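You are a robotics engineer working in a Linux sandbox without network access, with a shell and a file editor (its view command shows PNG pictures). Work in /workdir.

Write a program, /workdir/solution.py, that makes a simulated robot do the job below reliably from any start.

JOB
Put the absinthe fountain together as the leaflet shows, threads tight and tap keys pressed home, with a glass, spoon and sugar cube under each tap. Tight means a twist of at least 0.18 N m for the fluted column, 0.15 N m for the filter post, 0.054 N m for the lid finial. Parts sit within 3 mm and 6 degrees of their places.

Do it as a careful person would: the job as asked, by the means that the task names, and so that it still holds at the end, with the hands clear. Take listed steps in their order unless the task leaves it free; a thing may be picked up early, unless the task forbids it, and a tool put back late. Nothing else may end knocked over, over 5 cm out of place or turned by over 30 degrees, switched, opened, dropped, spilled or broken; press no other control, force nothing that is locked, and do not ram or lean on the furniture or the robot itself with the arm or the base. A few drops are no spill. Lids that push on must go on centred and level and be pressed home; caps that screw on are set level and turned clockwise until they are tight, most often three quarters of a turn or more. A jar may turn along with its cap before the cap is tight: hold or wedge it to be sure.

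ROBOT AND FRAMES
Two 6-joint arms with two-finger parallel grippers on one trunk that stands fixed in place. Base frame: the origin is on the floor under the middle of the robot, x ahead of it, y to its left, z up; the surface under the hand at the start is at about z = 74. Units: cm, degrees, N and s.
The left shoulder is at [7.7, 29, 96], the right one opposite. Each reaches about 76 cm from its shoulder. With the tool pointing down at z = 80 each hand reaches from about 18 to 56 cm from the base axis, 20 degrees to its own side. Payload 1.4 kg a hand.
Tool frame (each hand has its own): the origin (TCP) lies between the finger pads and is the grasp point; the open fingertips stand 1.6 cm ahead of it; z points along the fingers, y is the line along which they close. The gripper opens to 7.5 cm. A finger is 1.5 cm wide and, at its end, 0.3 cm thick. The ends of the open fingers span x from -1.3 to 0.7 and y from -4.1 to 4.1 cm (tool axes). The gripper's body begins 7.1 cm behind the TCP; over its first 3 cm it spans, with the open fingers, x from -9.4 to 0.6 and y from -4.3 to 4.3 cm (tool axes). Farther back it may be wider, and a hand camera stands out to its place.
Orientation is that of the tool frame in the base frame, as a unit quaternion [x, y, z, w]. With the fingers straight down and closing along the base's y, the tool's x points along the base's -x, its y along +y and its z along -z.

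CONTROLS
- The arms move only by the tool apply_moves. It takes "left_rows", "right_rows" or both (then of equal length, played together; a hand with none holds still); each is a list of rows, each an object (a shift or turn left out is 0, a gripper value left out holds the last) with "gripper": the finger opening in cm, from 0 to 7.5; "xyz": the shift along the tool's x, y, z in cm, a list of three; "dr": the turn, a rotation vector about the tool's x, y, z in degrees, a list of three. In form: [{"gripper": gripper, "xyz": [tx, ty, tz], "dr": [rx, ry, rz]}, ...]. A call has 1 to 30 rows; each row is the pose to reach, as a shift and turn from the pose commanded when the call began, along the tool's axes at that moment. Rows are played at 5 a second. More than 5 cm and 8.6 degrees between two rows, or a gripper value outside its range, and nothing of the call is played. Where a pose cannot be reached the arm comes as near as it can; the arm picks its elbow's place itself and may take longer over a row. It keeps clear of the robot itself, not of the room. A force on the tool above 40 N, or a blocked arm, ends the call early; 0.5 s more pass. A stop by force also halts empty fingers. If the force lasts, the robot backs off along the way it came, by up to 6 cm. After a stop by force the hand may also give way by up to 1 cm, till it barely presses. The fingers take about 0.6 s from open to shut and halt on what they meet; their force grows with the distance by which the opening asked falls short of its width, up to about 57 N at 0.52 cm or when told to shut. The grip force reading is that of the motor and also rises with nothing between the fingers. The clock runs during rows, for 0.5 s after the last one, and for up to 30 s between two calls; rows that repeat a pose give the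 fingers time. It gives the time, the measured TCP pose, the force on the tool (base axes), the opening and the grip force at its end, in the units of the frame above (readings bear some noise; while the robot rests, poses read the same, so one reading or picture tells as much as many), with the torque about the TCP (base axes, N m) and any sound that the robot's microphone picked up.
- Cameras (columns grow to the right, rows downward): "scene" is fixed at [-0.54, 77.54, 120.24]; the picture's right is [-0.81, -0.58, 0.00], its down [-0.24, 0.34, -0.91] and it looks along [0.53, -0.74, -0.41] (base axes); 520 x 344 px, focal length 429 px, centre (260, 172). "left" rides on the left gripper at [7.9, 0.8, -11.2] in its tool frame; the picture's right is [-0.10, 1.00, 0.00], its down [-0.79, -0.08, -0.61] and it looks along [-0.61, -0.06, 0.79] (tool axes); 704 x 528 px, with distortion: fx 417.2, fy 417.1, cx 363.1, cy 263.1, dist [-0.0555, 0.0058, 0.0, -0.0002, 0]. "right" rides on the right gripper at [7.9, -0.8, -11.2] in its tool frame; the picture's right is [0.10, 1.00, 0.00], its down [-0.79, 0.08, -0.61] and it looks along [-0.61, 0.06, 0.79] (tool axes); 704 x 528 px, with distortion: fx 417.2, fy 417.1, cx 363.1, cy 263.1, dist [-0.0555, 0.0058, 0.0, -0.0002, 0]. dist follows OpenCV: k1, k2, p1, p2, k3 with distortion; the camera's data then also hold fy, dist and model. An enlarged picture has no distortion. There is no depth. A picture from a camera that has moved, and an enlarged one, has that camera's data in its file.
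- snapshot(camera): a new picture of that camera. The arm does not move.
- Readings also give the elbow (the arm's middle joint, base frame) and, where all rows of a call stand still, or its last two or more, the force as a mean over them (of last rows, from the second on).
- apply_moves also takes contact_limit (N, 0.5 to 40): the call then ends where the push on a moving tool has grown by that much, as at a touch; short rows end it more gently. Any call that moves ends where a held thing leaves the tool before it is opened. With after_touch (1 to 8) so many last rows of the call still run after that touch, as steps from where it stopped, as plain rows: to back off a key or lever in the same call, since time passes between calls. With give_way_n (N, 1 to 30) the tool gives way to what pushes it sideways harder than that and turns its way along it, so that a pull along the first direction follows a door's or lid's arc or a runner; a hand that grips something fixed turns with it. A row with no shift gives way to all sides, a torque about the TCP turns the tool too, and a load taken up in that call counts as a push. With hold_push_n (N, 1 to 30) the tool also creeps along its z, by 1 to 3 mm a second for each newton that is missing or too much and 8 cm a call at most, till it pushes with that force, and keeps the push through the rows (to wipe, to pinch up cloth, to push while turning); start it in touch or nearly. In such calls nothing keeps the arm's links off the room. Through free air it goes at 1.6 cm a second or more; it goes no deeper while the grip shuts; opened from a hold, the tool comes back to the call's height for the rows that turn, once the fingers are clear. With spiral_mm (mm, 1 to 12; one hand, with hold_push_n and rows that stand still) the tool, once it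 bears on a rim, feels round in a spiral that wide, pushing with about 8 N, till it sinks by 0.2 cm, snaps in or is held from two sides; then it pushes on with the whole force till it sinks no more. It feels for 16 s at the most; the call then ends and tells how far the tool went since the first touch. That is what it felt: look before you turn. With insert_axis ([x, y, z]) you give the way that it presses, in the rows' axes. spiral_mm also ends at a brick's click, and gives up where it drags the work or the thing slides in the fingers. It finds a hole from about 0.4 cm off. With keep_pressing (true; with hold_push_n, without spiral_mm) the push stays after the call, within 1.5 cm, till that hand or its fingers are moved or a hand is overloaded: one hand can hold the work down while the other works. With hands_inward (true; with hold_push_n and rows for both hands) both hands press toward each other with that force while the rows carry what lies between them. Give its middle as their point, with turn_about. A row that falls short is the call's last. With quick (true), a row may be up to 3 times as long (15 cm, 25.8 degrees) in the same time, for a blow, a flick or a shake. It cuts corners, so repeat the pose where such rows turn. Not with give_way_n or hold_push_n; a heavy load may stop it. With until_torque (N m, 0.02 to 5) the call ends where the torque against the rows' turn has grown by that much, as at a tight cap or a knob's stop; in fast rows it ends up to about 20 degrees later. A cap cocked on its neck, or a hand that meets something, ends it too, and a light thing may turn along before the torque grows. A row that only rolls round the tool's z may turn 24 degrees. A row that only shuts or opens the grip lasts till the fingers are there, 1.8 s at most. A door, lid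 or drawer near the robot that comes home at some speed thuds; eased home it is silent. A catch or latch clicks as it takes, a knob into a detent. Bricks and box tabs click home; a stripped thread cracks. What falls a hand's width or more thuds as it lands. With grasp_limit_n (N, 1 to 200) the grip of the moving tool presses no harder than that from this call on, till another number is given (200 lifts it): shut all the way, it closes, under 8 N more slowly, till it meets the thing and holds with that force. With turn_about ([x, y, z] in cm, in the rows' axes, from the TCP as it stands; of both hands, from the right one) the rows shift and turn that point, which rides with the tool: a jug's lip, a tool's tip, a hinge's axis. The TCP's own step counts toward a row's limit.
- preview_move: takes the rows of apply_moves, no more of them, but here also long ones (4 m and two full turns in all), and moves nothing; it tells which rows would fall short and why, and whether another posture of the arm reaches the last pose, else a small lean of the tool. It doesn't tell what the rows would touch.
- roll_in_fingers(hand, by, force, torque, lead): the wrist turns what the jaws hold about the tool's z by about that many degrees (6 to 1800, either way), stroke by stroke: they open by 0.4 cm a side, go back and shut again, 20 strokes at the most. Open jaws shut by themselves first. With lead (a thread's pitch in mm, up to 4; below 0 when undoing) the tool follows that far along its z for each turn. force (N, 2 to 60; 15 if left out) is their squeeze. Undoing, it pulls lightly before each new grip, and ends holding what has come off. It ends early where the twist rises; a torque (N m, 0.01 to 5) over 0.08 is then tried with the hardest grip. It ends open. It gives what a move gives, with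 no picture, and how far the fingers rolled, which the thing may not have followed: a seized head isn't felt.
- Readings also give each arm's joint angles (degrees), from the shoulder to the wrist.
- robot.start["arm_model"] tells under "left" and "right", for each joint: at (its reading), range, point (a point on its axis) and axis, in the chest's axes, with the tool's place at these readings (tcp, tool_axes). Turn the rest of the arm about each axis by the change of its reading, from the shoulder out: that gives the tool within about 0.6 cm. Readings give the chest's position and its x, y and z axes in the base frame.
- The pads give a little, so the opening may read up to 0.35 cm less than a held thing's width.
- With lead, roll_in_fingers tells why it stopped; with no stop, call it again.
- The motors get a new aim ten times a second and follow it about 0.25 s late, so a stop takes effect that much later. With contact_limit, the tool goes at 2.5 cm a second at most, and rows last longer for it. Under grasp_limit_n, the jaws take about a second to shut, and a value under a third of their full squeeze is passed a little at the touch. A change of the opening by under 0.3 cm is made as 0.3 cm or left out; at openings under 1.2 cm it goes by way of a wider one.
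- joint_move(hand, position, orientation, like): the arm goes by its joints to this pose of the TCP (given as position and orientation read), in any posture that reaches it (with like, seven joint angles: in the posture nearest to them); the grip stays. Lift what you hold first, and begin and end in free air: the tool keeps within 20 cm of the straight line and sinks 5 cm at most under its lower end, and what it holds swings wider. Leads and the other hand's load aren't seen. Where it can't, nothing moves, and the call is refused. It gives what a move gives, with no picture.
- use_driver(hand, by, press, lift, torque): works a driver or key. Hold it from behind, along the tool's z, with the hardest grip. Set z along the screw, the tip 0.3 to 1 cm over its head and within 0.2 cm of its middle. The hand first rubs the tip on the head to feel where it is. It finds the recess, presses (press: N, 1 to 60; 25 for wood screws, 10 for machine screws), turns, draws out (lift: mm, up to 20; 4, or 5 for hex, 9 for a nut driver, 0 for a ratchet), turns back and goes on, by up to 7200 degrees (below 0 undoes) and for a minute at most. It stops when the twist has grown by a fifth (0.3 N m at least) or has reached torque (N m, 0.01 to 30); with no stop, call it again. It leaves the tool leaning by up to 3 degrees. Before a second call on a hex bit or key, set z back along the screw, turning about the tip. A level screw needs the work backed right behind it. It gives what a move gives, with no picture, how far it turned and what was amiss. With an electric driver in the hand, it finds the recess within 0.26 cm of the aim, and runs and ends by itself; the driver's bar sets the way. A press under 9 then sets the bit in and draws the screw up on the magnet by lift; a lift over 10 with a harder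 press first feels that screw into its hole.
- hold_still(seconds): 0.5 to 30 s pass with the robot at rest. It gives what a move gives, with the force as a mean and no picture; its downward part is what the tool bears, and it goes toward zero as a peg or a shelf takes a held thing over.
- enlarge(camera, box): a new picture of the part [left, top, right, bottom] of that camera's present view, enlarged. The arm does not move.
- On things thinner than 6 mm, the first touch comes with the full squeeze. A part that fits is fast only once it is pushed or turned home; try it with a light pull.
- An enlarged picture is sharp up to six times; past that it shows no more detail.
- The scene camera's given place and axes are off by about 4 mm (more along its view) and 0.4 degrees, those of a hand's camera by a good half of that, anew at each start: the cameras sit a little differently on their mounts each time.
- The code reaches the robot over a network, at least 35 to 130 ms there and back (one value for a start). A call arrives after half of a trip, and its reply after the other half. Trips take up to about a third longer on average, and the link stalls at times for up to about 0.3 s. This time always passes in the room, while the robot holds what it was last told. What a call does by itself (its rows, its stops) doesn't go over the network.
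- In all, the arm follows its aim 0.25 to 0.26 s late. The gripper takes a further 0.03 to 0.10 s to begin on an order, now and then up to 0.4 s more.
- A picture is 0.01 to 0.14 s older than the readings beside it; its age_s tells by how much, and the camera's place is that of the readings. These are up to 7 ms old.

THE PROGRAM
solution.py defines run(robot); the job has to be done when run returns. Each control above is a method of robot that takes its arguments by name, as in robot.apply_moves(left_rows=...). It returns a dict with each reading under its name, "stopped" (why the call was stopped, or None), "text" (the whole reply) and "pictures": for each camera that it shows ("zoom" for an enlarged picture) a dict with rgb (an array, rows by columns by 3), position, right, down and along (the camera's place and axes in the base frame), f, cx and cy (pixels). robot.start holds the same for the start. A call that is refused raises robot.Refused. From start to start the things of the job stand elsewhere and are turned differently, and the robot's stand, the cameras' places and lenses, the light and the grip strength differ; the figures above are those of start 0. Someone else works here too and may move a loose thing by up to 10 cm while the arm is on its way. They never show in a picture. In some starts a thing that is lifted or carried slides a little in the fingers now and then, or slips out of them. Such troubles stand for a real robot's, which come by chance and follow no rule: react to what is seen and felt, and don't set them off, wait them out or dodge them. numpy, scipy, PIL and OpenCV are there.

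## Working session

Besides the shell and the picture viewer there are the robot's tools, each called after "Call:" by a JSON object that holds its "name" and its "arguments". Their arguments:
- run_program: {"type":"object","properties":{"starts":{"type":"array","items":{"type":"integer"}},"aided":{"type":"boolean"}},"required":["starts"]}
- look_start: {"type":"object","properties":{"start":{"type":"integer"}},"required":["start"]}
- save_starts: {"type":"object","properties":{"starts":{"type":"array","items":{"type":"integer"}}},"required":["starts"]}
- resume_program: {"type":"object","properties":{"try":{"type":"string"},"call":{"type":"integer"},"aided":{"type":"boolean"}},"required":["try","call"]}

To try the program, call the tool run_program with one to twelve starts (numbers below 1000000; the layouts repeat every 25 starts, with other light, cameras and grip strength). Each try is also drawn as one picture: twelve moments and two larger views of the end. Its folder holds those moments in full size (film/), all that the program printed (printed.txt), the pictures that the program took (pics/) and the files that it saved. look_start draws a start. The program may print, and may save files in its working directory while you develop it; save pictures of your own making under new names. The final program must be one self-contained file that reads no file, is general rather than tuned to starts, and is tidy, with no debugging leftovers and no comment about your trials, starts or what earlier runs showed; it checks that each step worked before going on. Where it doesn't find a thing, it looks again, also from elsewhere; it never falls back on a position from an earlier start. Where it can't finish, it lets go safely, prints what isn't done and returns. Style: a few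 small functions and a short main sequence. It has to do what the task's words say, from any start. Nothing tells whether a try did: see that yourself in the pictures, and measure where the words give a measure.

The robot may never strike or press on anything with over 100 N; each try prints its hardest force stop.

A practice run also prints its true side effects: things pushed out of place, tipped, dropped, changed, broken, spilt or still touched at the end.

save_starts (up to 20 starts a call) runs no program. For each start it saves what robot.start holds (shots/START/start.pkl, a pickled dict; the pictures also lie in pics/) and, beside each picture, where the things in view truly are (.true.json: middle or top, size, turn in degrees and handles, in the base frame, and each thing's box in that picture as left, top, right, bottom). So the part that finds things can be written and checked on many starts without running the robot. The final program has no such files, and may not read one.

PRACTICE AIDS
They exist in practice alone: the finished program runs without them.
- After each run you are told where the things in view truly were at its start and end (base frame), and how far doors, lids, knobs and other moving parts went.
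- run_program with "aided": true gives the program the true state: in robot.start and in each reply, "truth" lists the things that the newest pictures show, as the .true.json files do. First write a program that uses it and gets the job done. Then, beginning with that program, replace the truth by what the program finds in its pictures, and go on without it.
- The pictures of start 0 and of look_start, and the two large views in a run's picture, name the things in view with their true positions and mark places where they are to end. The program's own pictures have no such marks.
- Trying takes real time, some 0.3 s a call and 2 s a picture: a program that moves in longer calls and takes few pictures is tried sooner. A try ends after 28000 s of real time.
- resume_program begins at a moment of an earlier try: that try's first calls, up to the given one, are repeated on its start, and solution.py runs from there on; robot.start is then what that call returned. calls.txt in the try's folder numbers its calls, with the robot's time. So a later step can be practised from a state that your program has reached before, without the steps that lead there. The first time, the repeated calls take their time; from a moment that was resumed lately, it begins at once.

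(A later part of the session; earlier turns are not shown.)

```bash
cd /workdir && cat src/m_hands.py src/r_job.py
```

```text
# ---------------------------------------------------------------- picking and placing

# How far above their seats the threads and tapers catch.
CATCH = {"column": 0.5, "post": 0.6, "finial": 0.4, "key": 0.5}
# Parts that nothing guides to their places.
PERCHED = ("glass", "spoon", "sugar")
TAP = 10  # from the column


def unsettle(base):
    """Allows for the shift of a base that lies loose, after work on it."""
    if base.kind in ("crosspiece", "lid", "saucer", "glass", "spoon"):
        base.loosen([0.2, 0.2, 1.5, 0.08, 0.08, 0.02] if base.kind != "crosspiece" else [0.1, 0.1, 2.5, 0, 0, 0])


def inspect(world, cameras, thing):
    """Measures a thing and what it stands on; gives how well it fitted."""
    return world.look(cameras, [t for t in (thing.parent, thing) if t in world.things], points_of(thing))[thing]


def confirm(world, arm, thing):
    """Measures a thing from both hands, and makes sure that it is there."""
    if inspect(world, [arm.camera, arm.other.camera], thing) < SEEN:
        raise Lost(thing, f"the {thing.kind} is not where it should be")


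def reach_for(world, arm, thing, hold, grip):
    """Puts the open fingers round a thing. The tool follows what is seen of its place and heading."""
    planned, under = thing.pose @ grip, ground(thing.shape, thing.pose)

    def target():
        T = ground(thing.shape, thing.pose) @ inv(under) @ planned
        return over_table(moved(T, apply(thing.pose, grip[:3, 3])), hold.opening)

    arm.approach(hold.away(planned), hold.opening)
    if thing.parent is None:
        thing.loosen([0, 0, 2, 0.15, 0.15, 0])
    confirm(world, arm, thing)
    arm.hold = hold
    arm.settle(hold.away(target(), 2), near=0.2, tries=3)
    inspect(world, [arm.camera], thing)
    arm.settle(target(), near=0.12, tries=3)


def draw_back(arm, opening, pressing=True):
    """Opens the fingers, and takes them away from what they are round."""
    hold, arm.hold, arm.held = arm.hold, None, None
    if pressing:
        arm.follow([arm.tool.angles])
    arm.grip(opening)
    arm.glide(hold.away(arm.tool.pose), 0.7)


def pick(world, move):
    """Takes a thing and lifts it."""
    thing, arm, hold, lift = move.thing, move.arm, move.hold, lift_of(move.thing)
    reach_for(world, arm, thing, hold, move.grip)
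    if points_of(thing)[:, 2].max() < TABLE + 0.5 or hold.use == "grab":  # these take fingertips right on the table
        arm.slide(rise(-0.25) @ arm.tool.pose, 0.2)
    with contextlib.suppress(Lost):  # the thing may swing round as the fingers shut
        arm.grip(0, hold.squeeze)
    arm.grip(0, rows=1)
    if not hold.fits(arm.opening):
        raise Lost(thing, f"missed the {thing.kind}")
    thing.hand_over(arm.tool)
    thing.loosen([1.5, 1.5, 2, 0.08, 0.15, 0.08])
    arm.held, arm.move = thing, move
    arm.glide(rise(lift) @ arm.tool.pose, 0.5)
    if hold.use != "grab":
        inspect(world, [arm.camera], thing)


def offset(place, seat, thing):
    """How far a thing is from its seat, in the place's axes."""
    return apply(inv(place.pose), thing.position) - seat[:3, 3]


def height_over(place, seat, thing):
    return offset(place, seat, thing)[2]


def stage(world, arm, place, seat):
    """Takes the held thing to where it has most room, a little above its place.

    What goes near a glass is checked for a slide in the fingers before the way gets narrow.
    """
    for whole in (False, True) if arm.held.kind in PERCHED else (True,):
        space = Space(arm, postures=())
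        poses = [place.pose @ rise(place.entry + height) @ seat @ inv(arm.held.local) for height in (0.5, 1, 1.5, 2)]
        arm.approach(max(poses, key=lambda T: space.room(arm.solve(T)) if arm.slack(arm.postures(T)) > 3 else -9), None, whole)
        if not whole:
            inspect(world, [arm.camera, arm.other.camera], arm.held)


def align(world, arm, place, seat, height, near):
    """Brings the held thing to that height over its seat."""
    thing, base, cameras = arm.held, place.base, [arm.camera, arm.other.camera, world.scene]
    subjects = lineage(base)[1 if thing.kind == "sugar" else 0::-1] + [thing]
    radius = 3.3 if thing.kind in PERCHED else np.clip(thing.shape.cloud[:, 1].max(), 1.6, 5)
    for _ in range(5):
        top = height_over(place, seat, thing) + 1.8
        focus = apply(place.pose, np.r_[circle(radius, top, n=12), circle(radius, place.entry - 1.5, n=12)])
        scores = world.look(cameras, subjects, focus)
        if scores[base] < 0.5 and world.scene in cameras:
            if not has_stayed(world, world.plinth):
                raise Lost(world.plinth, "the fountain has been moved")
            if scores[base] < SEEN and base.kind in SETTING:
                confirm(world, arm, base)
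        if scores[thing] < SEEN + 0.05 * (not thing.shape.clear):
            thing.loosen([6, 6, 6, 0.4, 0.1, 0.4])
            continue
        above, cameras = place.pose @ rise(height) @ seat, cameras[:2]
        miss = apply(inv(above), thing.position)
        if norm(miss[:2]) < near and abs(miss[2]) < 0.2 and norm(turn_of(inv(above) @ thing.pose)) < 1.2:
            return
        arm.settle(above @ inv(thing.local), thing.local[:3, 3], near * 0.7)


def lower(arm, place, seat, height, push=0, step=0.25):
    """Lowers the held thing to that height over its seat; gives the height that it got to."""
    arm.slide(place.pose @ rise(height) @ seat @ inv(arm.held.local), step, push)
    *aside, height = offset(place, seat, arm.held)
    if norm(aside) > 1.2:
        arm.slide(rise(place.entry + 1 - height) @ arm.tool.pose, 0.4)
        raise Lost(place.base, f"the {arm.held.kind} has been drawn aside")
    return height


def feel_round(arm, place, seat, radius):
    """Slides the held thing in a spiral over what it rests on, pressing lightly."""
    t = np.linspace(0, 1, 29)[1:]
    height, turns = height_over(place, seat, arm.held) - 0.3, 6 * np.pi * t ** 0.8
    path = [arm.solve(place.pose @ pose((r * np.cos(a), r * np.sin(a), height)) @ seat @ inv(arm.held.local))
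            for r, a in zip(radius * np.minimum(0.3 + t, 5 - 5 * t), turns)]
    arm.follow([q for q in path if q is not None])


def thread_on(arm, place, seat):
    """Lowers the held thing onto its pin or into its recess, feeling for the way if need be. Gives whether it is down."""
    stop = CATCH.get(arm.held.kind, 0)
    first, inside = max(place.entry - 0.7, stop - 0.15), max(place.entry - 0.35, stop + 0.2)
    down = stop + 0.2, stop + 0.2, stop + 0.2 if stop else np.clip(0.42 * place.entry, 0.2, 0.8)
    for radius in (0.3, 0.55, None):
        if lower(arm, place, seat, first) < inside:
            if any(lower(arm, place, seat, stop, push, 0.4) < height for push, height in zip((0.7, 2, 4), down)):
                return True
        if radius:
            feel_round(arm, place, seat, radius)
    return False


def perch(arm, place, seat):
    """Brings the held thing down to a hair above its seat, anew from above while it ends up aside. Gives whether it is there."""
    aim = hair = 0.06 * UP
    for near in (0.07, 0.07, 0.08, 0.09, 0.1, 0.12):
        arm.slide(place.pose @ pose(aim) @ seat @ inv(arm.held.local), 0.15)
        miss = offset(place, seat, arm.held) - hair
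        if norm(miss[:2]) < near and miss[2] < 0.13:
            return True
        aim = np.clip(aim - 0.5 * miss, -0.2, 0.2)
        arm.slide(rise(0.4) @ arm.tool.pose, 0.2)
    return False


def insert(world, arm, place, seat):
    """Threads the held thing onto its place, or sets it on it; seat is its pose in the place's axes."""
    thing, entry = arm.held, place.entry
    stage(world, arm, place, seat)
    thing.loosen([2, 2, 2, 0.15, 0.1, 0.15])
    unsettle(place.base)
    for _ in range(4):
        align(world, arm, place, seat, entry + (0.5 if entry == 0 else 0.35), 0.1 if thing.kind in PERCHED else 0.07)
        if (perch if thing.kind in PERCHED else thread_on)(arm, place, seat):
            return
        arm.glide(place.pose @ rise(entry + 0.4) @ seat @ inv(thing.local), 0.4)
        thing.loosen([1, 1, 1, 0.08, 0.06, 0.08])
    raise Failed(f"the {thing.kind} does not go in")


def set_down(arm, T):
    """Sets the held thing down on the table, at that pose."""
    goal = T @ inv(arm.held.local)
    arm.approach(rise(2) @ goal)
    arm.settle(rise(2) @ goal, near=0.15, tries=2)
    arm.slide(rise(-0.15) @ goal, 0.2)


def deliver(world, arm, place, seat):
    """Puts the held thing at a place, lets go of it and sees where it has come to rest."""
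    thing, hold, base = arm.held, arm.hold, place.base
    if base is None:
        set_down(arm, place.pose @ seat)
        thing.put(None, place.seat, spread_of(thing.kind, place.seat) * (1, 1, 1, 0.5, 0.5, 1))
    else:
        insert(world, arm, place, seat)
        thing.put(base, place.seat @ rise(CATCH.get(thing.kind, 0)), [1.2, 1.2, 3, 0.15, 0.15, 0.15])
        unsettle(base)
    draw_back(arm, min(WIDE, arm.opening + 0.9), base is None or thing.kind not in PERCHED[1:])
    if hold.use == "grab":
        raise Lost(thing, f"the {thing.kind} may have rolled")
    confirm(world, arm, thing)


def attend(world, move):
    """Has the other hand watch the place that a move leads to."""
    thing, place = move.thing, move.place
    start, goal = thing.pose @ move.grip, place.pose @ move.pose @ move.grip
    tools = [rise(place.entry) @ goal, rise(place.entry + 2) @ goal, goal, start, rise(lift_of(thing)) @ start]
    watch(world, move.arm, [thing, place.base], apply(place.pose, place.entry * UP), tools + [move.hold.away(T) for T in tools])


def keep_track(world):
    """Makes sure that no tall part has left its spot on the table, for a hand might run into it elsewhere."""
    for thing in world.parts:
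        tall = thing.parent is None and points_of(thing)[:, 2].max() > TABLE + 6
        picture = tall and world.close_up(world.scene, points_of(thing))
        fit = picture and world.measure(picture, thing, least=1)
        if fit and fit.count > 100:
            was_seen, thing.doubtful = not thing.doubtful, fit.score < 0.22
            if was_seen and thing.doubtful:
                raise Lost(thing, f"the {thing.kind} has been moved")


def carry(world, move):
    """Makes one planned move."""
    attend(world, move)
    keep_track(world)
    pick(world, move)
    deliver(world, move.arm, move.place, move.pose)


def get_rid(world, arm, places):
    """Puts the held thing at the best of some places that its grip allows. Gives whether there was one."""
    thing, hold = arm.held, arm.hold
    spaces = spaces_for(world, [thing] + [place.base for place in places])
    spaces[arm].load = spaces[arm].load[:0]
    options = [(value, place, X @ hold.pose @ inv(arm.move.grip)) for place in places
               for value, X in ways(spaces, thing, place.pose, [(arm, hold)], place.entry + 0.5, True).values()]
    if options:
        _, place, X = max(options, key=lambda option: option[0])
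        arm.move = arm.move._replace(place=place, pose=X)
        attend(world, arm.move)
        deliver(world, arm, place, X)
    return bool(options)


# ---------------------------------------------------------------- screwing and pressing

# Each thread's pitch, the twist at which to stop, the squeeze that bears it, and the push on the part.
# The push on the finial keeps the lid from turning with it.
THREADS = {"column": (0.125, 0.3, 52, 1), "post": (0.125, 0.18, 36, 1), "finial": (0.1, 0.08, 35, 12)}


def plan_strokes(world, thing):
    """The arm, the hold and the widest free arc of headings (clockwise) for turning a part on its thread."""
    spaces, turns, plans = spaces_for(world, [thing, thing.place.base]), np.arange(360, -360, -6), []
    spins = np.array([spin(turn) for turn in turns[:60]])
    for arm, hold in itertools.product(world.arms, [h for h in HOLDS[thing.kind] if h.use == "fit" and h.width > 2]):
        poses = thing.place.pose @ spins @ hold.pose
        q = arm.postures(np.array([poses, rise(1.2) @ poses, hold.away(rise(1) @ poses)]))
        free = [slack > 4 and spaces[arm].room(posture, [hold.width + 0.8]) > 0.3
                for posture, slack in zip(q[0], arm.slack(q[:2]).min(0))]
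        for ok, run in itertools.groupby(range(120), lambda i: free[i % 60]):
            run = list(run)
            cut = max(0, len(run) - 23) // 2
            arc = turns[run[cut:len(run) - cut]]
            if ok and len(arc) > 3 and arm.slack(q[2, run[len(run) // 2] % 60]) > 2:
                plans.append((np.log(len(arc)) + 0.02 * cut - hold.cost / 2 + whim(thing), arm, hold, arc))
    if not plans:
        raise Failed(f"can't reach the {thing.kind} to turn it")
    return max(plans, key=lambda plan: plan[0])[1:]


def arc_path(arm, thing, arc):
    path = [arm.solve(thing.pose @ spin(turn) @ arm.hold.pose) for turn in arc]
    if any(q is None for q in path):
        raise Failed(f"can't reach the {thing.kind} to turn it")
    return path


def stroke(arm, thing, arc, step, pitch, torque, squeeze, push):
    """Turns a part through an arc, or till it resists, and comes back with open fingers. Gives whether it resisted."""
    path, end, resists = arc_path(arm, thing, arc), len(arc) - 1, False
    ahead = arc_path(arm, thing, np.arange(arc[-1], arc[0], step)[::-1])
    arm.follow(path[:1], push, 0, True, grasp_limit_n=squeeze)
    if not arm.hold.fits(arm.opening):
        raise Failed(f"missed the {thing.kind}")
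    try:
        arm.follow(ahead + path[-1:] * 2, [push] * len(ahead) + [0, 0], until_torque=torque)
    except Resisted:
        end, resists = np.argmin(np.linalg.norm(path - arm.tool.angles, axis=1)), True
    arm.follow(path[end::-1] + path[:1], 0, arm.hold.width + 0.8, True)
    arm.trim(path[0])
    gap = height_over(thing.place, np.eye(4), thing)
    thing.local = rise(-np.clip(gap, 0, pitch * (arc[0] - arc[end]) / 360)) @ thing.local
    return resists


def screw(world, thing):
    """Turns a part till it has gone all the way down and twice resists with more than the twist that makes it tight.

    The upper parts go slowly at the end, so that they don't take the crosspiece round with them.
    """
    (pitch, torque, squeeze, push), place = THREADS[thing.kind], thing.place
    arm, hold, arc = plan_strokes(world, thing)
    tools = [thing.pose @ spin(turn) @ hold.pose for turn in np.roll(np.linspace(arc[0], arc[-1], 5), 3)]
    watch(world, arm, [thing, place.base], thing.position, tools + [hold.away(T) for T in tools])
    reach_for(world, arm, thing, hold, spin(arc[len(arc) // 2]) @ hold.pose)
    arm.follow(arc_path(arm, thing, arc[len(arc) // 2::-1]), 0, hold.width + 0.8, True)
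    gap, stops = height_over(place, np.eye(4), thing), 0
    for _ in range(int(2.5 * CATCH[thing.kind] / pitch) + 5):
        sweep, step = (arc[:12], 3) if thing.kind != "column" and gap < 0.22 else (arc, 6)
        count = 1 + (299 if gap > 0.05 else 120) // (sweep[0] - sweep[-1])
        resists = any(stroke(arm, thing, sweep, step, pitch, torque, squeeze, push) for _ in range(count))
        thing.put(place.base, rise(height_over(place, np.eye(4), thing)) @ place.seat, [0.3, 0.3, 0, 0.03, 0.03, 0.1])
        unsettle(place.base)
        inspect(world, [arm.other.camera, arm.camera], thing)
        before, gap = gap, height_over(place, np.eye(4), thing)
        stops = (stops + resists) * (gap < 0.25)
        if stops > 1 or resists and stops and stroke(arm, thing, arc[:5], step, pitch, torque, squeeze, push):
            arm.follow(arc_path(arm, thing, arc[:len(arc) // 2 + 1]))
            return draw_back(arm, arm.opening)
        if before - gap < 0.4 * pitch:
            squeeze, push = min(1.15 * squeeze, 60), min(1.15 * push, 16)
    raise Failed(f"the {thing.kind} does not come tight")


def reach_round(world, thing, choices):
    """Puts a hand round a mounted part in the best of some holds, while the other one watches. Gives the arm."""
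    spaces = spaces_for(world, [t for t in world.things if thing in (t, t.parent)] + [thing.parent])
    options = ways(spaces, thing, thing.pose, itertools.product(world.arms, choices), 0)
    if not options:
        raise Failed(f"can't reach the {thing.kind}")
    (arm, hold), (_, X) = max(options.items(), key=lambda option: option[1][0])
    tool = thing.pose @ X @ hold.pose
    watch(world, arm, [thing, thing.parent], tool[:3, 3], [tool, hold.away(tool)])
    reach_for(world, arm, thing, hold, X @ hold.pose)
    return arm


TAP_HOLDS = holds((TAP, 0, 2.5), (0, 36, 66), 0.5, 1.7, 12, yaws=range(150, 211, 15))


def skew(world, crosspiece, spread):
    """How far the crosspiece is seen to be turned from its place."""
    crosspiece.loosen([0, 0, spread, 0, 0, 0])
    inspect(world, world.cameras, crosspiece)
    return wrap(heading((inv(crosspiece.place.pose) @ crosspiece.pose)[:3, 0]), 180)


def square_up(world, crosspiece):
    """Turns the crosspiece by one of its taps, if work on other parts has left it askew. Gives whether it was straight."""
    turn = skew(world, crosspiece, 4)
    if abs(turn) < 1.2:
        return True
    arm = reach_round(world, crosspiece, TAP_HOLDS)
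    arm.grip(0, arm.hold.squeeze)
    axis, lead, most = crosspiece.pose, 0, abs(turn) + 9
    start = inv(axis) @ arm.tool.pose
    for _ in range(6):
        turn, before = skew(world, crosspiece, 1.5), heading(apply(inv(axis), arm.tool.pose[:3, 3]))
        if abs(turn) < 0.7:
            break
        lead = np.clip(lead - turn, -most, most)
        arm.slide(axis @ spin(lead) @ start, 0.25)
        crosspiece.local = crosspiece.local @ spin(wrap(heading(apply(inv(axis), arm.tool.pose[:3, 3])) - before))
    draw_back(arm, arm.hold.opening)
    return False


# A key goes home when it is squeezed together with the spout under it.
PINCHES = [Hold(aimed(0.7 * UP, yaw, 0, roll), 0, 0.7, 4.7, 36, 2.4) for yaw in range(0, 180, 10) for roll in (90, -90)]


def press_home(world, key):
    """Presses a key into its tap, till it snaps in or the fingers tell that it is all the way down."""
    arm = reach_round(world, key, PINCHES)
    if not any("snap" in arm.grip(0, squeeze, rows=6)["text"] or 4.3 < arm.opening < 4.6 for squeeze in (arm.hold.squeeze, 60)):
        raise Failed("the key does not go home")
    draw_back(arm, arm.hold.opening)
    key.put(key.parent, key.place.seat, [0.3, 0.3, 3, 0.03, 0.03, 0.15])
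    confirm(world, arm, key)


# ---------------------------------------------------------------- the job

# The leaflet's steps: the part, what it goes on, its height on that, and how far above that the two first meet.
LEAFLET = [("foot", "plinth", 1.6, 3.4), ("column", "plinth", 3.8, 1.2), ("knop", "column", 10.8, 6.8),
           ("crosspiece", "column", 12.4, 5.2), ("gasket", "column", 15.4, 2.2), ("bowl", "column", 15.9, 1.7),
           ("post", "column", 16.3, 1.3), ("lid", "bowl", 8.4, 0.6), ("finial", "lid", 3.4, 1.0),
           ("key", "crosspiece", 1.8, 1.2), ("saucer", "plinth", 1.1, 0.5), ("glass", "saucer", 0.3, 1.1),
           ("spoon", "glass", 10.5, 0.0), ("sugar", "spoon", 0.2, 0.0)]
SETTING = ("saucer", "glass", "spoon", "sugar")
# Spoons lie across the plinth. The crosspiece is first set ahead, since tightening the parts above may drag it round.
YAWS = {"spoon": 90, "crosspiece": 3}
# After these parts, the crosspiece is brought to that yaw.
SQUARED = {"bowl": 3, "key": 0}


def find_things(world):
    """Finds all the things, and makes sure of the parts that were not clear."""
    world.wake()
    with world.aloft():
        take_stock(world, world.survey())
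        tell_apart(world, [thing for thing in world.things if thing.kind in ("finial", "key")])
        for thing in world.things[1:]:
            if thing.kind in HOLDS and thing.doubtful and not is_there(world, thing):
                find_again(world, thing)


def assign_places(world):
    """Gives each part its place, and lists the parts in the leaflet's order; of a pair, the left or the farther one first."""
    def all_of(kind):
        return sorted((t for t in world.things if t.kind == kind), key=lambda t: -t.position[0 if kind == "spoon" else 1])

    for kind, base, height, entry in LEAFLET:
        parts, bases = all_of(kind), all_of(base)
        offsets = (TAP, -TAP) if len(parts) > len(bases) else (0, 0)
        for part, base, offset in zip(parts, bases * 2, offsets):
            part.home, part.place = part.pose, Place(base, pose((offset, 0, height), (0, 0, YAWS.get(kind, 0))), entry)
            world.loose.append(part)
    world.parts = list(world.loose)


def in_place(part, share):
    """Whether a part is at its place, within a share of the 3 mm and 6 degrees allowed.

    What a pin guides gets more room; the crosspiece's turn and a saucer's lean get less, as they shift other parts.
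    """
    T = inv(part.place.pose) @ part.pose
    yaw = wrap(heading(T[:3, 0]), PERIODS.get(part.kind, 0.1))
    turn = np.hypot(yaw * (2.5 if part.kind == "crosspiece" else 1), lean(T) * (2.5 if part.kind == "saucer" else 1))
    aside, above = norm(T[:2, 3]) / (1 if part.kind in SETTING else 2.5), T[2, 3] - 1.5 * CATCH.get(part.kind, 0)
    return part.parent is part.place.base and max(aside / 0.3, above / 0.4, turn / 6) < share


def centre(world, place):
    """Shifts a place halfway from its base's middle to the spot under the tap, so that small errors don't add up."""
    T = inv(world.plinth.pose) @ place.base.pose
    x, _, z = apply(T, place.seat[2, 3] * UP)
    place.seat[:2, 3] = np.clip(apply(inv(T), (np.copysign(TAP, x), 0, z))[:2] / 2, -0.12, 0.12)


def fetch(world, part):
    """One move toward having a part at a place from which it can be taken later."""
    move = next_move(world, part, False)
    carry(world, move)
    return move.thing is part


def mount(world, part):
    """One step toward having a part at its place and fastened. Gives whether it is so."""
    if not in_place(part, min(0.55 + 0.05 * part.steps, 0.9) if part.steps < 13 else 3):
        if part.kind in PERCHED:
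            centre(world, part.place)
        carry(world, next_move(world, part))
        return False
    if part.kind in THREADS:
        screw(world, part)
    if part.kind == "key":
        press_home(world, part)
    return True


def free_hands(world, onward=False):
    """Puts down what the hands hold (onward: where it was to go, if they can), and takes them clear."""
    for arm in world.arms:
        thing = arm.held
        if thing and not (onward and get_rid(world, arm, [arm.move.place]) or get_rid(world, arm, free_places(world, thing))):
            raise Failed(f"found no room for the {thing.kind}")
        if arm.hold:
            draw_back(arm, arm.hold.opening)


def note_drop(arm):
    """The held thing has left the fingers: it has slid down to its seat, or lies on the table."""
    thing, place, arm.held = arm.held, arm.held.place, None
    if norm(apply(inv(place.pose), thing.position)[:2]) < 2:
        thing.put(place.base, place.seat, LOOSE * (2, 2, 1, 0.5, 0.5, 6))
    else:
        thing.put(None, ground(thing.shape, thing.pose), LOOSE)


def let_go(arm):
    """Opens the empty fingers, and draws them back if there is room behind them."""
    behind = arm.solve(arm.hold.away(arm.tool.pose))
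    if behind is not None and Space(arm, touching=arm.world.parts).room(behind) > 0.3:
        return draw_back(arm, arm.hold.opening)
    arm.grip(arm.hold.opening)
    arm.hold = None


def recover(world, mishap):
    """Makes good a step that went wrong, and what goes wrong in doing so."""
    lost = []
    for _ in range(4):
        print("Trouble:", mishap)
        thing = getattr(mishap, "thing", None)
        lost += [thing] * (thing not in lost + [None, world.plinth])
        try:
            for arm in world.arms:
                if thing and arm.held is thing:
                    note_drop(arm)
                if arm.hold and not arm.held:
                    let_go(arm)
            pushed = not has_stayed(world, world.plinth)
            if pushed:
                find_again(world, world.plinth)
            free_hands(world, pushed)
            while lost:
                find_again(world, lost[0])
                del lost[0]
            return
        except Failed as another:
            mishap = another
    raise mishap


def attempt(world, step, part):
    """Takes one step for a part, and makes good what goes wrong. Gives what the step tells."""
    part.steps += 1
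    if part.steps > 16:
        raise Failed(f"gave up on the {part.kind}")
    try:
        return step(world, part)
    except Failed as mishap:
        part.mishaps += 1
        recover(world, mishap)


def clear_ways(world):
    """Moves the parts on the table that the parts before them would shut off."""
    for part in world.loose:
        for _ in range(4):
            if part.parent or not shut_off(world, part) or attempt(world, fetch, part):
                break


def straighten(world, yaw):
    """Makes sure that the crosspiece is turned that far from the plinth."""
    crosspiece = next(part for part in world.parts if part.kind == "crosspiece")
    crosspiece.place.seat, crosspiece.steps = moved(spin(yaw), crosspiece.place.seat[:3, 3]), 0
    if not any(attempt(world, square_up, crosspiece) for _ in range(4)):
        print("The crosspiece may be askew.")


def review(world):
    """Looks at the table setting from several sides, and finds again what isn't seen there."""
    for sugar in world.parts[-2:]:
        stack = [part for part in world.parts if part.kind in SETTING and part in lineage(sugar)]
        focus = np.concatenate([points_of(part) for part in stack])
        for part in stack:
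            unsettle(part)
        looks = [world.look([camera], stack, focus) for camera in world.circle_round(stack[1:], stack[1].centre, 2)]
        for part in stack:
            if looks and max(scores[part] for scores in looks) < SEEN:
                recover(world, Lost(part, f"the {part.kind} is not at its place"))


def shifted(world):
    """The parts of the table setting that had been set, but are off their places now."""
    return [part for part in world.parts if part.kind in SETTING and part not in world.loose
            and not in_place(part, min(0.7 + 0.04 * part.steps, 0.95) if part.steps < 13 else 3)]


def assemble(world):
    """Mounts the parts in order. Those of the table setting that have shifted or had to make way are set again."""
    clear_ways(world)
    while world.loose:
        part = world.loose[0]
        if attempt(world, mount, part):
            world.loose.remove(part)
            if part.kind in SQUARED:
                straighten(world, SQUARED[part.kind])
        if not world.loose:
            review(world)
        if shifted(world):
            world.loose = sorted(world.loose + shifted(world), key=world.parts.index)
            clear_ways(world)


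def run(robot):
    world = World(robot)
    try:
        find_things(world)
        assign_places(world)
        assemble(world)
        amiss = ", ".join(part.kind for part in world.parts if part.kind in SETTING and not in_place(part, 1))
        print(f"Not quite at its place: {amiss}" if amiss else "The fountain is ready.")
    except (Failed, robot.Refused) as reason:
        print(f"Stopped: {reason}. Not done:", ", ".join(part.kind for part in world.loose) or "all of it")
    for finish in (free_hands, World.stand_back):
        with contextlib.suppress(Failed, robot.Refused):
            finish(world)
```

```bash
cd /workdir && cat src/k_plan.py src/a_head.py
```

```text
# ---------------------------------------------------------------- choosing grips

class Hold:
    """One way to hold a part: a tool pose in its axes, with the fingertips `depth` beyond that pose's origin.

    It serves for `use`: "fit" (up to the part's place), "move" (about the table) or "grab" (the same, but it
    may shift the part). The tool leaves it backward or `upward`. It may set the part down leaning by up to `tip`.
    A `short` grip can't keep a long part level.
    """

    def __init__(self, T, cost, depth, width, squeeze, spare=2.0, upward=False, tip=0, use="fit", short=False):
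        self.pose = T @ pose((0.45 * depth - 0.22, 0, depth - 1.6))
        self.cost, self.width, self.squeeze, self.opening = cost, width, squeeze, min(WIDE, width + spare)
        self.upward, self.tip, self.use, self.short = upward, tip, use, short

    def fits(self, opening):
        """Whether fingers that have shut to that opening hold the part."""
        return abs(opening - self.width) < (1.9 if self.use == "grab" else 0.45) and opening > 0.2

    def away(self, T, distance=3.5):
        """The tool's pose T, drawn back from the part."""
        return rise(distance) @ T if self.upward else rise(0.15 * distance) @ T @ rise(-distance)


PITCHES = (-60, -52, -44, -35, -25, -18, -10, 0, 8, 14, 18, 22, 26, 30, 33, 36, 38, 40, 42, 44, 46, 48, 51, 55, 60, 66, 74, 84,
           96, 108, 118)


def holds(point, pitches, *details, yaws=(0,), leans=(0,), roll=0, cost=0, **more):
    """Holds of a part at one point; pitches gives the least, the best and the greatest, leans turn round its x."""
    low, best, high = pitches
    return [Hold(pose(point, (aside, 0, 0)) @ aimed((0, 0, 0), yaw, pitch, roll),
                 cost + abs(pitch - best) / 50 + abs(wrap(yaw, 90)) / 80 + abs(aside) / 15, *details, **more)
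            for pitch in PITCHES if low <= pitch <= high for yaw in yaws for aside in leans]


def grabs(height):
    """Holds of any small part from any side, in the axes of the table under it."""
    return [Hold(aimed(height * UP, yaw, pitch), 3 - pitch / 50, 0.5, 2.4, 8, use="grab")
            for pitch in PITCHES[15:25] for yaw in range(0, 360, 15)]


HOLDS = {
    "foot": holds((0, 0, 2.05), (33, 55, 84), 0.6, 2.6, 25),
    "column": holds((0, 0, 10.5), (0, 44, 60), 0.9, 2.8, 30, short=True)
    + holds((0, 0, 13.5), (14, 44, 66), 0.8, 0.76, 40, cost=4, short=True)
    + holds((0, 0, 8.2), (0, 22, 36), 0.9, 2.3, 45, 1.6, cost=1.5),
    "knop": holds((0, 0, 1.15), (36, 55, 84), 0.6, 3.2, 15) + holds((0, 0, 0.8), (0, 18, 26), 0.6, 3.2, 15, cost=1),
    "crosspiece": holds((0, 0, 2.4), (33, 55, 84), 0.7, 3.4, 40, 1.6, yaws=(0, 18, -18, 33, -33))
    + holds((3.4, 0, 2.05), (60, 74, 96), 0.7, 0.76, 50, 1.3, yaws=[180], leans=(20, -20, 38, -38, 52, -52), use="move")
    + holds((3.4, 0, 2.05), (74, 84, 84), 0.7, 0.76, 50, 1.3, yaws=[180], leans=(135, -135), cost=-5, use="move"),
    "gasket": holds((0, 0, 0.5), (36, 51, 84), 0.3, 3.6, 6),
    "bowl": holds((0, 4.3, 8.4), (14, 36, 51), 1.0, 0.5, 25, 1.8, True, yaws=(0, 180)),
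    "post": holds((0, 0, 7.2), (44, 51, 66), 0.5, 2.6, 30, 1.2, True, short=True)
    + holds((0, 0, 7.7), (36, 46, 46), 0.35, 2.6, 30, 1.0, True, cost=1, short=True)
    + holds((0, 0, 6.9), (-60, 22, 26), 0.6, 2.6, 30, 1.3, use="move")
    + holds((0, 0, 6.9), (0, 0, 51), 0.6, 2.6, 30, 1.3, roll=180, use="move"),
    "lid": holds((0, 0, 3.1), (30, 42, 74), 0.6, 1.8, 35, tip=6),
    "finial": holds((0, 0, 0.7), (-25, 14, 40), 0.6, 2.2, 20, 1.6) + grabs(1.2),
    "key": holds((0, 0, 2.25), (-25, 0, 18), 0.35, 2.3, 30, 1.6, yaws=[90]) + grabs(1.05),
    "saucer": holds((0, 0, 1.6), (33, 40, 74), 0.6, 5.8, 15, 1.4, tip=4),
    "glass": holds((0, 0, 7.5), (14, 22, 40), 1.2, 5.9, 18),
    "spoon": holds((8.2, 0, 0.1), (36, 51, 66), 0.7, 1.2, 20, yaws=[180])
    + holds((9, 0, 0.1), (60, 60, 84), 0.7, 1.3, 20, upward=True, yaws=[180], leans=(0, 12, -12), cost=0.4)
    + holds((8.2, 0, 0.1), (74, 96, 118), 0.7, 1.2, 20, 1.3, leans=(0, 12, -12), use="move")
    + holds((5.7, 0, 0.1), (66, 96, 118), 0.7, 1.0, 20, 1.2, leans=(0, 12, -12, 20, -20), cost=1, use="move")
    + holds((0, 0, 0.1), (55, 84, 108), 0.7, 3.3, 20, 1.2, yaws=(0, 180), leans=(0, 10, -10), cost=2, use="move")
    + holds((8.2, 0, 0.1), (74, 96, 118), 0.7, 1.2, 20, 1.3, leans=(34, -34), cost=9, use="move")
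    + holds((6.5, 0, 0.1), (55, 84, 96), 0.15, 1.1, 20, 1.3, yaws=(0, 180), cost=4, use="move"),
    "sugar": holds((-0.2, 0, 1.3), (14, 38, 74), 0.35, 1.6, 6, 1.6, tip=18) + grabs(1.2),
}
# The turns about their axes that leave things the same; the others are round.
PERIODS = {"crosspiece": 180, "key": 180, "sugar": 90, "spoon": 360}
# The tilts at which parts may be put down on the table, if not just upright.
RESTS = {"post": (0, 91), "column": (0, 90), "crosspiece": (0, 90), "finial": (103,), "key": (104,)}
Move = collections.namedtuple("Move", "merit thing arm hold grip place pose")


class Place:
    """A pose for a part in the axes of a base (None: the table); entry is the height at which the two first meet."""

    def __init__(self, base, seat, entry=0.0):
        self.base, self.seat, self.entry = base, seat, entry

    @property
    def pose(self):
        return self.seat if self.base is None else self.base.pose @ self.seat


def over_table(T, opening):
    """Tool poses, raised a little where the fingertips would meet the table."""
    tips = np.array([(x, y * opening / 2, 1.6, 1) for x in (0.75, -0.3) for y in (1, -1)])
    out = T.copy()
    out[..., 2, 3] += np.clip(TABLE + 0.1 - (T[..., 2, :] @ tips.T).min(-1), 0, 0.3)
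    return out


def best_pose(space, hold, poses, costs, opening, lift):
    """At which of some tool poses it is best to be, to draw back and to lift, as (merit, index); None if at none."""
    poses = over_table(poses, opening)
    q = space.arm.postures(np.array([poses, hold.away(poses), rise(lift) @ poses]))
    slack, best = space.arm.slack(q).min(0), None
    bounds = 0.7 * np.log((2 + np.clip(slack, 0, 23)) / 25) - 0.004 * abs(q[0, :, 4] - 90) - costs
    for i in sorted(np.flatnonzero(slack > 1), key=lambda i: -bounds[i]):
        room = 1.2
        for posture, width in zip(q[:, i], (opening, opening, hold.width)):
            if room > 0.2 and (best is None or bounds[i] + np.log(room / 1.2) > best[0]):
                room = min(room, space.room(posture, [width]))
        if room > 0.2 and (best is None or bounds[i] + np.log(room / 1.2) > best[0]):
            best = bounds[i] + np.log(room / 1.2), i
    return best


def leaning(shape, hold, angle):
    """A held part, leaning by that angle with the tool and with its lowest point as low as before."""
    T = pose(turn=hold.pose[:3, 1] * angle)
    return rise(-apply(T, shape.cloud)[:, 2].min()) @ T if angle else T


def ground(shape, T):
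    """The table under the middle of a thing at T, turned as the thing is."""
    return pose((*apply(T, shape.middle)[:2], TABLE), (0, 0, heading(T[:3, 2 if lean(T) > 30 else 0])))


def whim(thing):
    """Some chance in the choices for a thing, so that what went wrong isn't tried the same way again."""
    return RNG.normal(0, 0.2 * min(thing.mishaps, 3))


def ways(spaces, thing, T, choices, lift=2.0, putting=False):
    """For each (arm, hold) that can take or put a thing at about T: the merit, and the thing's pose in T's axes."""
    out, spins = {}, np.array([spin(turn) for turn in range(0, 360, PERIODS.get(thing.kind, 8))])
    for arm, hold in choices:
        if hold.short and lean(T) > 30:
            continue
        turns = (inv(T) @ ground(thing.shape, T))[None] if hold.use == "grab" else spins
        tips = [0, -0.5, -1, 0.5, 1] if putting and hold.tip else [0]
        poses = np.concatenate([turns @ leaning(thing.shape, hold, tip * hold.tip) for tip in tips])
        best = best_pose(spaces[arm], hold, T @ poses @ hold.pose, (hold.cost + np.repeat(np.abs(tips), len(turns))) / 2,
                         hold.width + 0.9 if putting else hold.opening, lift)
        if best:
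            out[arm, hold] = best[0] + whim(thing), poses[best[1]]
    return out


def free_places(world, thing):
    """Places where a thing can be put down for a while: on the table, not behind the plinth; a spoon on a glass or its rest."""
    others = np.concatenate([apply(t.pose, t.shape.cloud) for t in world.things if t is not thing])
    tree, spots, places = cKDTree(others[:, :2]), table_grid(AREA, 2, 0).reshape(-1, 3), []
    if thing.kind == "spoon":
        glasses = [t for t in world.things if t.kind == "glass" and t not in [u.parent for u in world.things if u is not thing]]
        places = [Place(glass, thing.place.seat @ spin(turn)) for glass in glasses for turn in range(0, 360, 15)]
        places += [Place(None, t.home) for t in world.things if t.kind == "spoon"]
        taken = np.r_[others, apply(thing.pose, [(9, 0, 0)])]
        return [p for p in places if np.linalg.norm(taken - apply(p.pose, (9, 0, 0)), axis=1).min() > 3]
    beside, before, _ = apply(inv(world.plinth.pose), spots).T
    spots = spots[(world.top.gap(spots) < 0) & (spots[:, 0] > world.edge + 5) & (before > 4 - abs(beside))
                  & (np.linalg.norm(spots - thing.position, axis=1) > 5)]
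    reach = np.min([abs(np.linalg.norm((spots - arm.origin[:3, 3])[:, :2], axis=1) - 42) for arm in world.arms], 0)
    worth = np.minimum(tree.query(spots[:, :2])[0], 6) - 0.15 * reach - 0.05 * abs(spots[:, 1])
    for _ in range(14 if thing.kind in RESTS else 24):
        spot = spots[np.argmax(worth)]
        worth[np.linalg.norm(spots - spot, axis=1) < 6] = -99
        places += [Place(None, pose(spot, (0, 0, yaw)) @ rest_pose(thing.kind, tilt)) for tilt in RESTS.get(thing.kind, [0])
                   for yaw in range(0, 360 if tilt else PERIODS.get(thing.kind, 1), 30)]
    clouds = [apply(p.seat, thing.shape.cloud[::5])[:, :2] for p in places]
    return [p for p, cloud in zip(places, clouds)
            if tree.query(cloud)[0].min() > 2 and cloud[:, 0].min() > world.edge + (4 if thing.kind in RESTS else 1)]


def lift_of(thing):
    """How far a thing has to be lifted to be free."""
    return thing.place.entry + 0.6 if thing.parent is thing.place.base else 2.2 if thing.kind in ("column", "gasket") else 1.3


def spaces_for(world, touching, ignoring=()):
    return {arm: Space(arm, touching=touching, postures=(), ignoring=ignoring) for arm in world.arms}


def parts_before(world, thing):
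    """The loose parts that are to be mounted before a thing."""
    return [t for t in world.parts[:world.parts.index(thing)] if t in world.loose]


@contextlib.contextmanager
def as_if_mounted(parts):
    was = [(t.parent, t.local) for t in parts]
    for t in parts:
        t.parent, t.local = t.place.base, t.place.seat
    try:
        yield
    finally:
        for t, (parent, local) in zip(parts, was):
            t.parent, t.local = parent, local


def plan_move(world, thing, direct=True, ignoring=()):
    """The first move on a thing's best way to its place, with up to two stops (or at least one) for a new grip."""
    goal, spaces = thing.place, spaces_for(world, [thing], ignoring)
    choices = list(itertools.product(world.arms, HOLDS[thing.kind]))
    start = ways(spaces_for(world, [thing, thing.parent], ignoring), thing, thing.pose, choices, lift_of(thing))
    with as_if_mounted([] if direct else parts_before(world, thing)):
        spaces_then = spaces_for(world, [thing], ignoring)
        end = ways(spaces_for(world, [thing, goal.base], ignoring), thing, goal.pose,
                   [key for key in choices if key[1].use == "fit"], goal.entry + 0.5, True)
    onward, moves = {key: (value, goal, X) for key, (value, X) in end.items()}, []
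    for count in range(3):
        moves += [Move(start[key][0] + value, thing, *key, start[key][1] @ key[1].pose, place, X @ inv(start[key][1]))
                  for key, (value, place, X) in onward.items() if key in start and (direct or count)]
        if count == 2 or not start or any(move.merit > (-3, -8)[count] for move in moves):
            return max(moves, key=lambda move: move.merit, default=None)
        later = dict(sorted(onward.items(), key=lambda x: -x[1][0])[:24])
        worth = {stop: max((value + later[key][0] - 1.5 for key, (value, _) in ways(spaces_then, thing, stop.pose, later).items()),
                           default=-99) for stop in free_places(world, thing)}
        wanted, onward = sorted(start, key=lambda key: -start[key][0])[:24], {}
        wanted += [key for key in choices if key[1].use != "grab" and key not in wanted and count == 0]
        for stop in [stop for stop in sorted(worth, key=worth.get, reverse=True)[:24] if worth[stop] > -99]:
            for key, (value, X) in ways(spaces, thing, stop.pose, wanted, putting=True).items():
                if key not in onward or value + worth[stop] > onward[key][0]:
                    onward[key] = value + worth[stop], stop, X


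def topmost(world, thing):
    """A thing or, if there is one, the last of those that are stacked on it."""
    return max(riders(world, thing), key=lambda t: len(lineage(t)))


def in_the_way(move, things):
    """Which of some things comes nearest to the arm at the two ends of a move."""
    gaps = []
    for T, base in ((move.thing.pose @ move.grip, None), (move.place.pose @ move.pose @ move.grip, move.place.base)):
        tree = cKDTree(np.concatenate([apply(X, shape.cloud) for near in (T, move.hold.away(T))
                                       for shape, X in move.arm.bodywork(move.arm.solve(near))]))
        gaps += [(tree.query(points_of(t))[0].min() + 99 * (t in lineage(base)), t) for t in things]
    return min(gaps, key=lambda gap: gap[0])[1]


def next_move(world, thing, direct=True):
    """The next move of a thing toward its place or, if another part is on it or in the way, of that part."""
    if topmost(world, thing) is not thing:
        return next_move(world, topmost(world, thing), False)
    move = plan_move(world, thing, direct)
    others = [t for t in world.parts if t not in lineage(thing) and (t in world.loose or t.kind in PERCHED)]
    if others and (move is None or move.merit < -7):
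        free = plan_move(world, thing, direct, others)
        if free and (move is None or free.merit > move.merit + 2):
            move = plan_move(world, topmost(world, in_the_way(free, others)), False) or move
    if move is None:
        raise Blocked(f"found no way to move the {thing.kind}")
    return move


def ease(world, thing, mounted):
    """How easily a thing can be taken where it lies, once some loose parts are at their places and the others out of the way."""
    with as_if_mounted(mounted):
        spaces = spaces_for(world, [thing], [t for t in world.loose if t not in mounted + [thing]])
        found = ways(spaces, thing, thing.pose, itertools.product(world.arms, HOLDS[thing.kind]))
    return max((value + hold.cost / 2 for (_, hold), (value, _) in found.items()), default=-9)


def shut_off(world, thing):
    """Whether the parts that come before a thing will make it hard to reach."""
    earlier = parts_before(world, thing)
    return bool(earlier) and ease(world, thing, earlier) < np.clip(ease(world, thing, []) - 0.5, -1.2, -0.5)


def watch(world, worker, subjects, point, tools):
    """Takes the other arm out of the way of some tool poses, to where it sees a point on the subjects from aside of the first."""
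    arm, postures = worker.other, [q for q in map(worker.solve, tools) if q is not None]
    space, ahead = Space(arm, postures=postures), unit(point - (tools[0] @ worker.camera.local)[:3, 3])
    solids = [(t.shape, t.pose) for t in world.things if t not in subjects] + worker.bodywork(postures[0])

    def worth(T):
        q = arm.solve(T)
        if q is None or space.room(q) < 4:
            return 0
        seen, ray = sight(arm.camera, T @ arm.camera.local, point + 0.3 * UP, solids)
        return seen * (0.1 + norm(np.cross(ray, ahead))) * (0.6 + 0.4 * norm(ray[:2]))

    rated = sorted(((worth(T), T) for T in lookouts(arm, point, (12, 25, 40), (26, 34, 42))), key=lambda x: -x[0])
    if rated and worth(arm.tool.pose) > 0.85 * rated[0][0]:
        return
    for tried, T in enumerate([T for value, T in rated[:1] + rated[:40:5] if value > 0.3]):
        with contextlib.suppress(Failed):
            if tried or Space(arm).room(arm.solve(T)) < 3.5:
                world.park(arm if tried > 1 else worker)
            return arm.travel(T, 0)
    world.park(arm)
"""Puts the absinthe fountain together.

Every part has a small solid model. The models' edges are fitted to the camera pictures, and one
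Kalman filter holds the places of the parts together with the errors of the arms and cameras.
Lengths are in cm, angles in degrees, forces in N; poses are 4 x 4 matrices.
"""
import collections
import contextlib
import itertools

import cv2
import numpy as np
from scipy.spatial import ConvexHull, cKDTree
from scipy.spatial.transform import Rotation

cv2.setNumThreads(1)
RNG = np.random.default_rng(0)
TABLE = 74.0
UP = np.array([0.0, 0.0, 1.0])


class Failed(Exception):
    """A step did not work out."""


class Lost(Failed):
    """A thing is not where it was believed to be."""

    def __init__(self, thing, message):
        super().__init__(message)
        self.thing = thing


class Blocked(Failed):
    """There is no way to do a step; nothing has moved."""


class Resisted(Failed):
    """A turn met the twist that it was to stop at."""


# ---------------------------------------------------------------- poses

def norm(v):
    return float(np.linalg.norm(v))


def unit(v):
    return v / np.maximum(np.linalg.norm(v, axis=-1, keepdims=True), 1e-9)


def pose(p=(0, 0, 0), turn=(0, 0, 0)):
    """The pose at p, turned by a rotation vector."""
    T = np.eye(4)
    T[:3, :3] = cv2.Rodrigues(np.radians(np.asarray(turn, float)))[0]
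    T[:3, 3] = p
    return T


def spin(angle):
    return pose(turn=(0, 0, angle))


def rise(height):
    return pose((0, 0, height))


def inv(T):
    out = np.eye(4)
    out[:3, :3] = T[:3, :3].T
    out[:3, 3] = -T[:3, :3].T @ T[:3, 3]
    return out


def apply(T, points):
    return np.asarray(points, float) @ T[:3, :3].T + T[:3, 3]


def moved(T, p):
    """T with its origin at p."""
    out = T.copy()
    out[:3, 3] = p
    return out


def turn_of(T):
    return Rotation.from_matrix(T[:3, :3]).as_rotvec(degrees=True)


def twist(x):
    """The pose for a small turn x[:3] and shift x[3:]."""
    return pose(x[3:], x[:3])


def untwist(T):
    return np.r_[turn_of(T), T[:3, 3]]


def adjoint(T):
    """Carries a twist from T's own axes to its parent's."""
    R, (x, y, z) = T[:3, :3], T[:3, 3]
    A = np.zeros((6, 6))
    A[:3, :3] = A[3:, 3:] = R
    A[3:, :3] = np.radians([[0, -z, y], [z, 0, -x], [-y, x, 0]]) @ R
    return A


def heading(v):
    return np.degrees(np.arctan2(v[1], v[0]))


def wrap(angle, period=360):
    return (angle + period / 2) % period - period / 2


def lean(T):
    """How far T's z is from upright."""
    return np.degrees(np.arccos(np.clip(T[2, 2], -1, 1)))


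def aimed(p, yaw, pitch, roll=0):
    """The tool at p, heading along yaw and pointing pitch below the horizon."""
    return pose(p, (0, 0, yaw)) @ pose(turn=(0, 90 + pitch, 0)) @ spin(roll)
```

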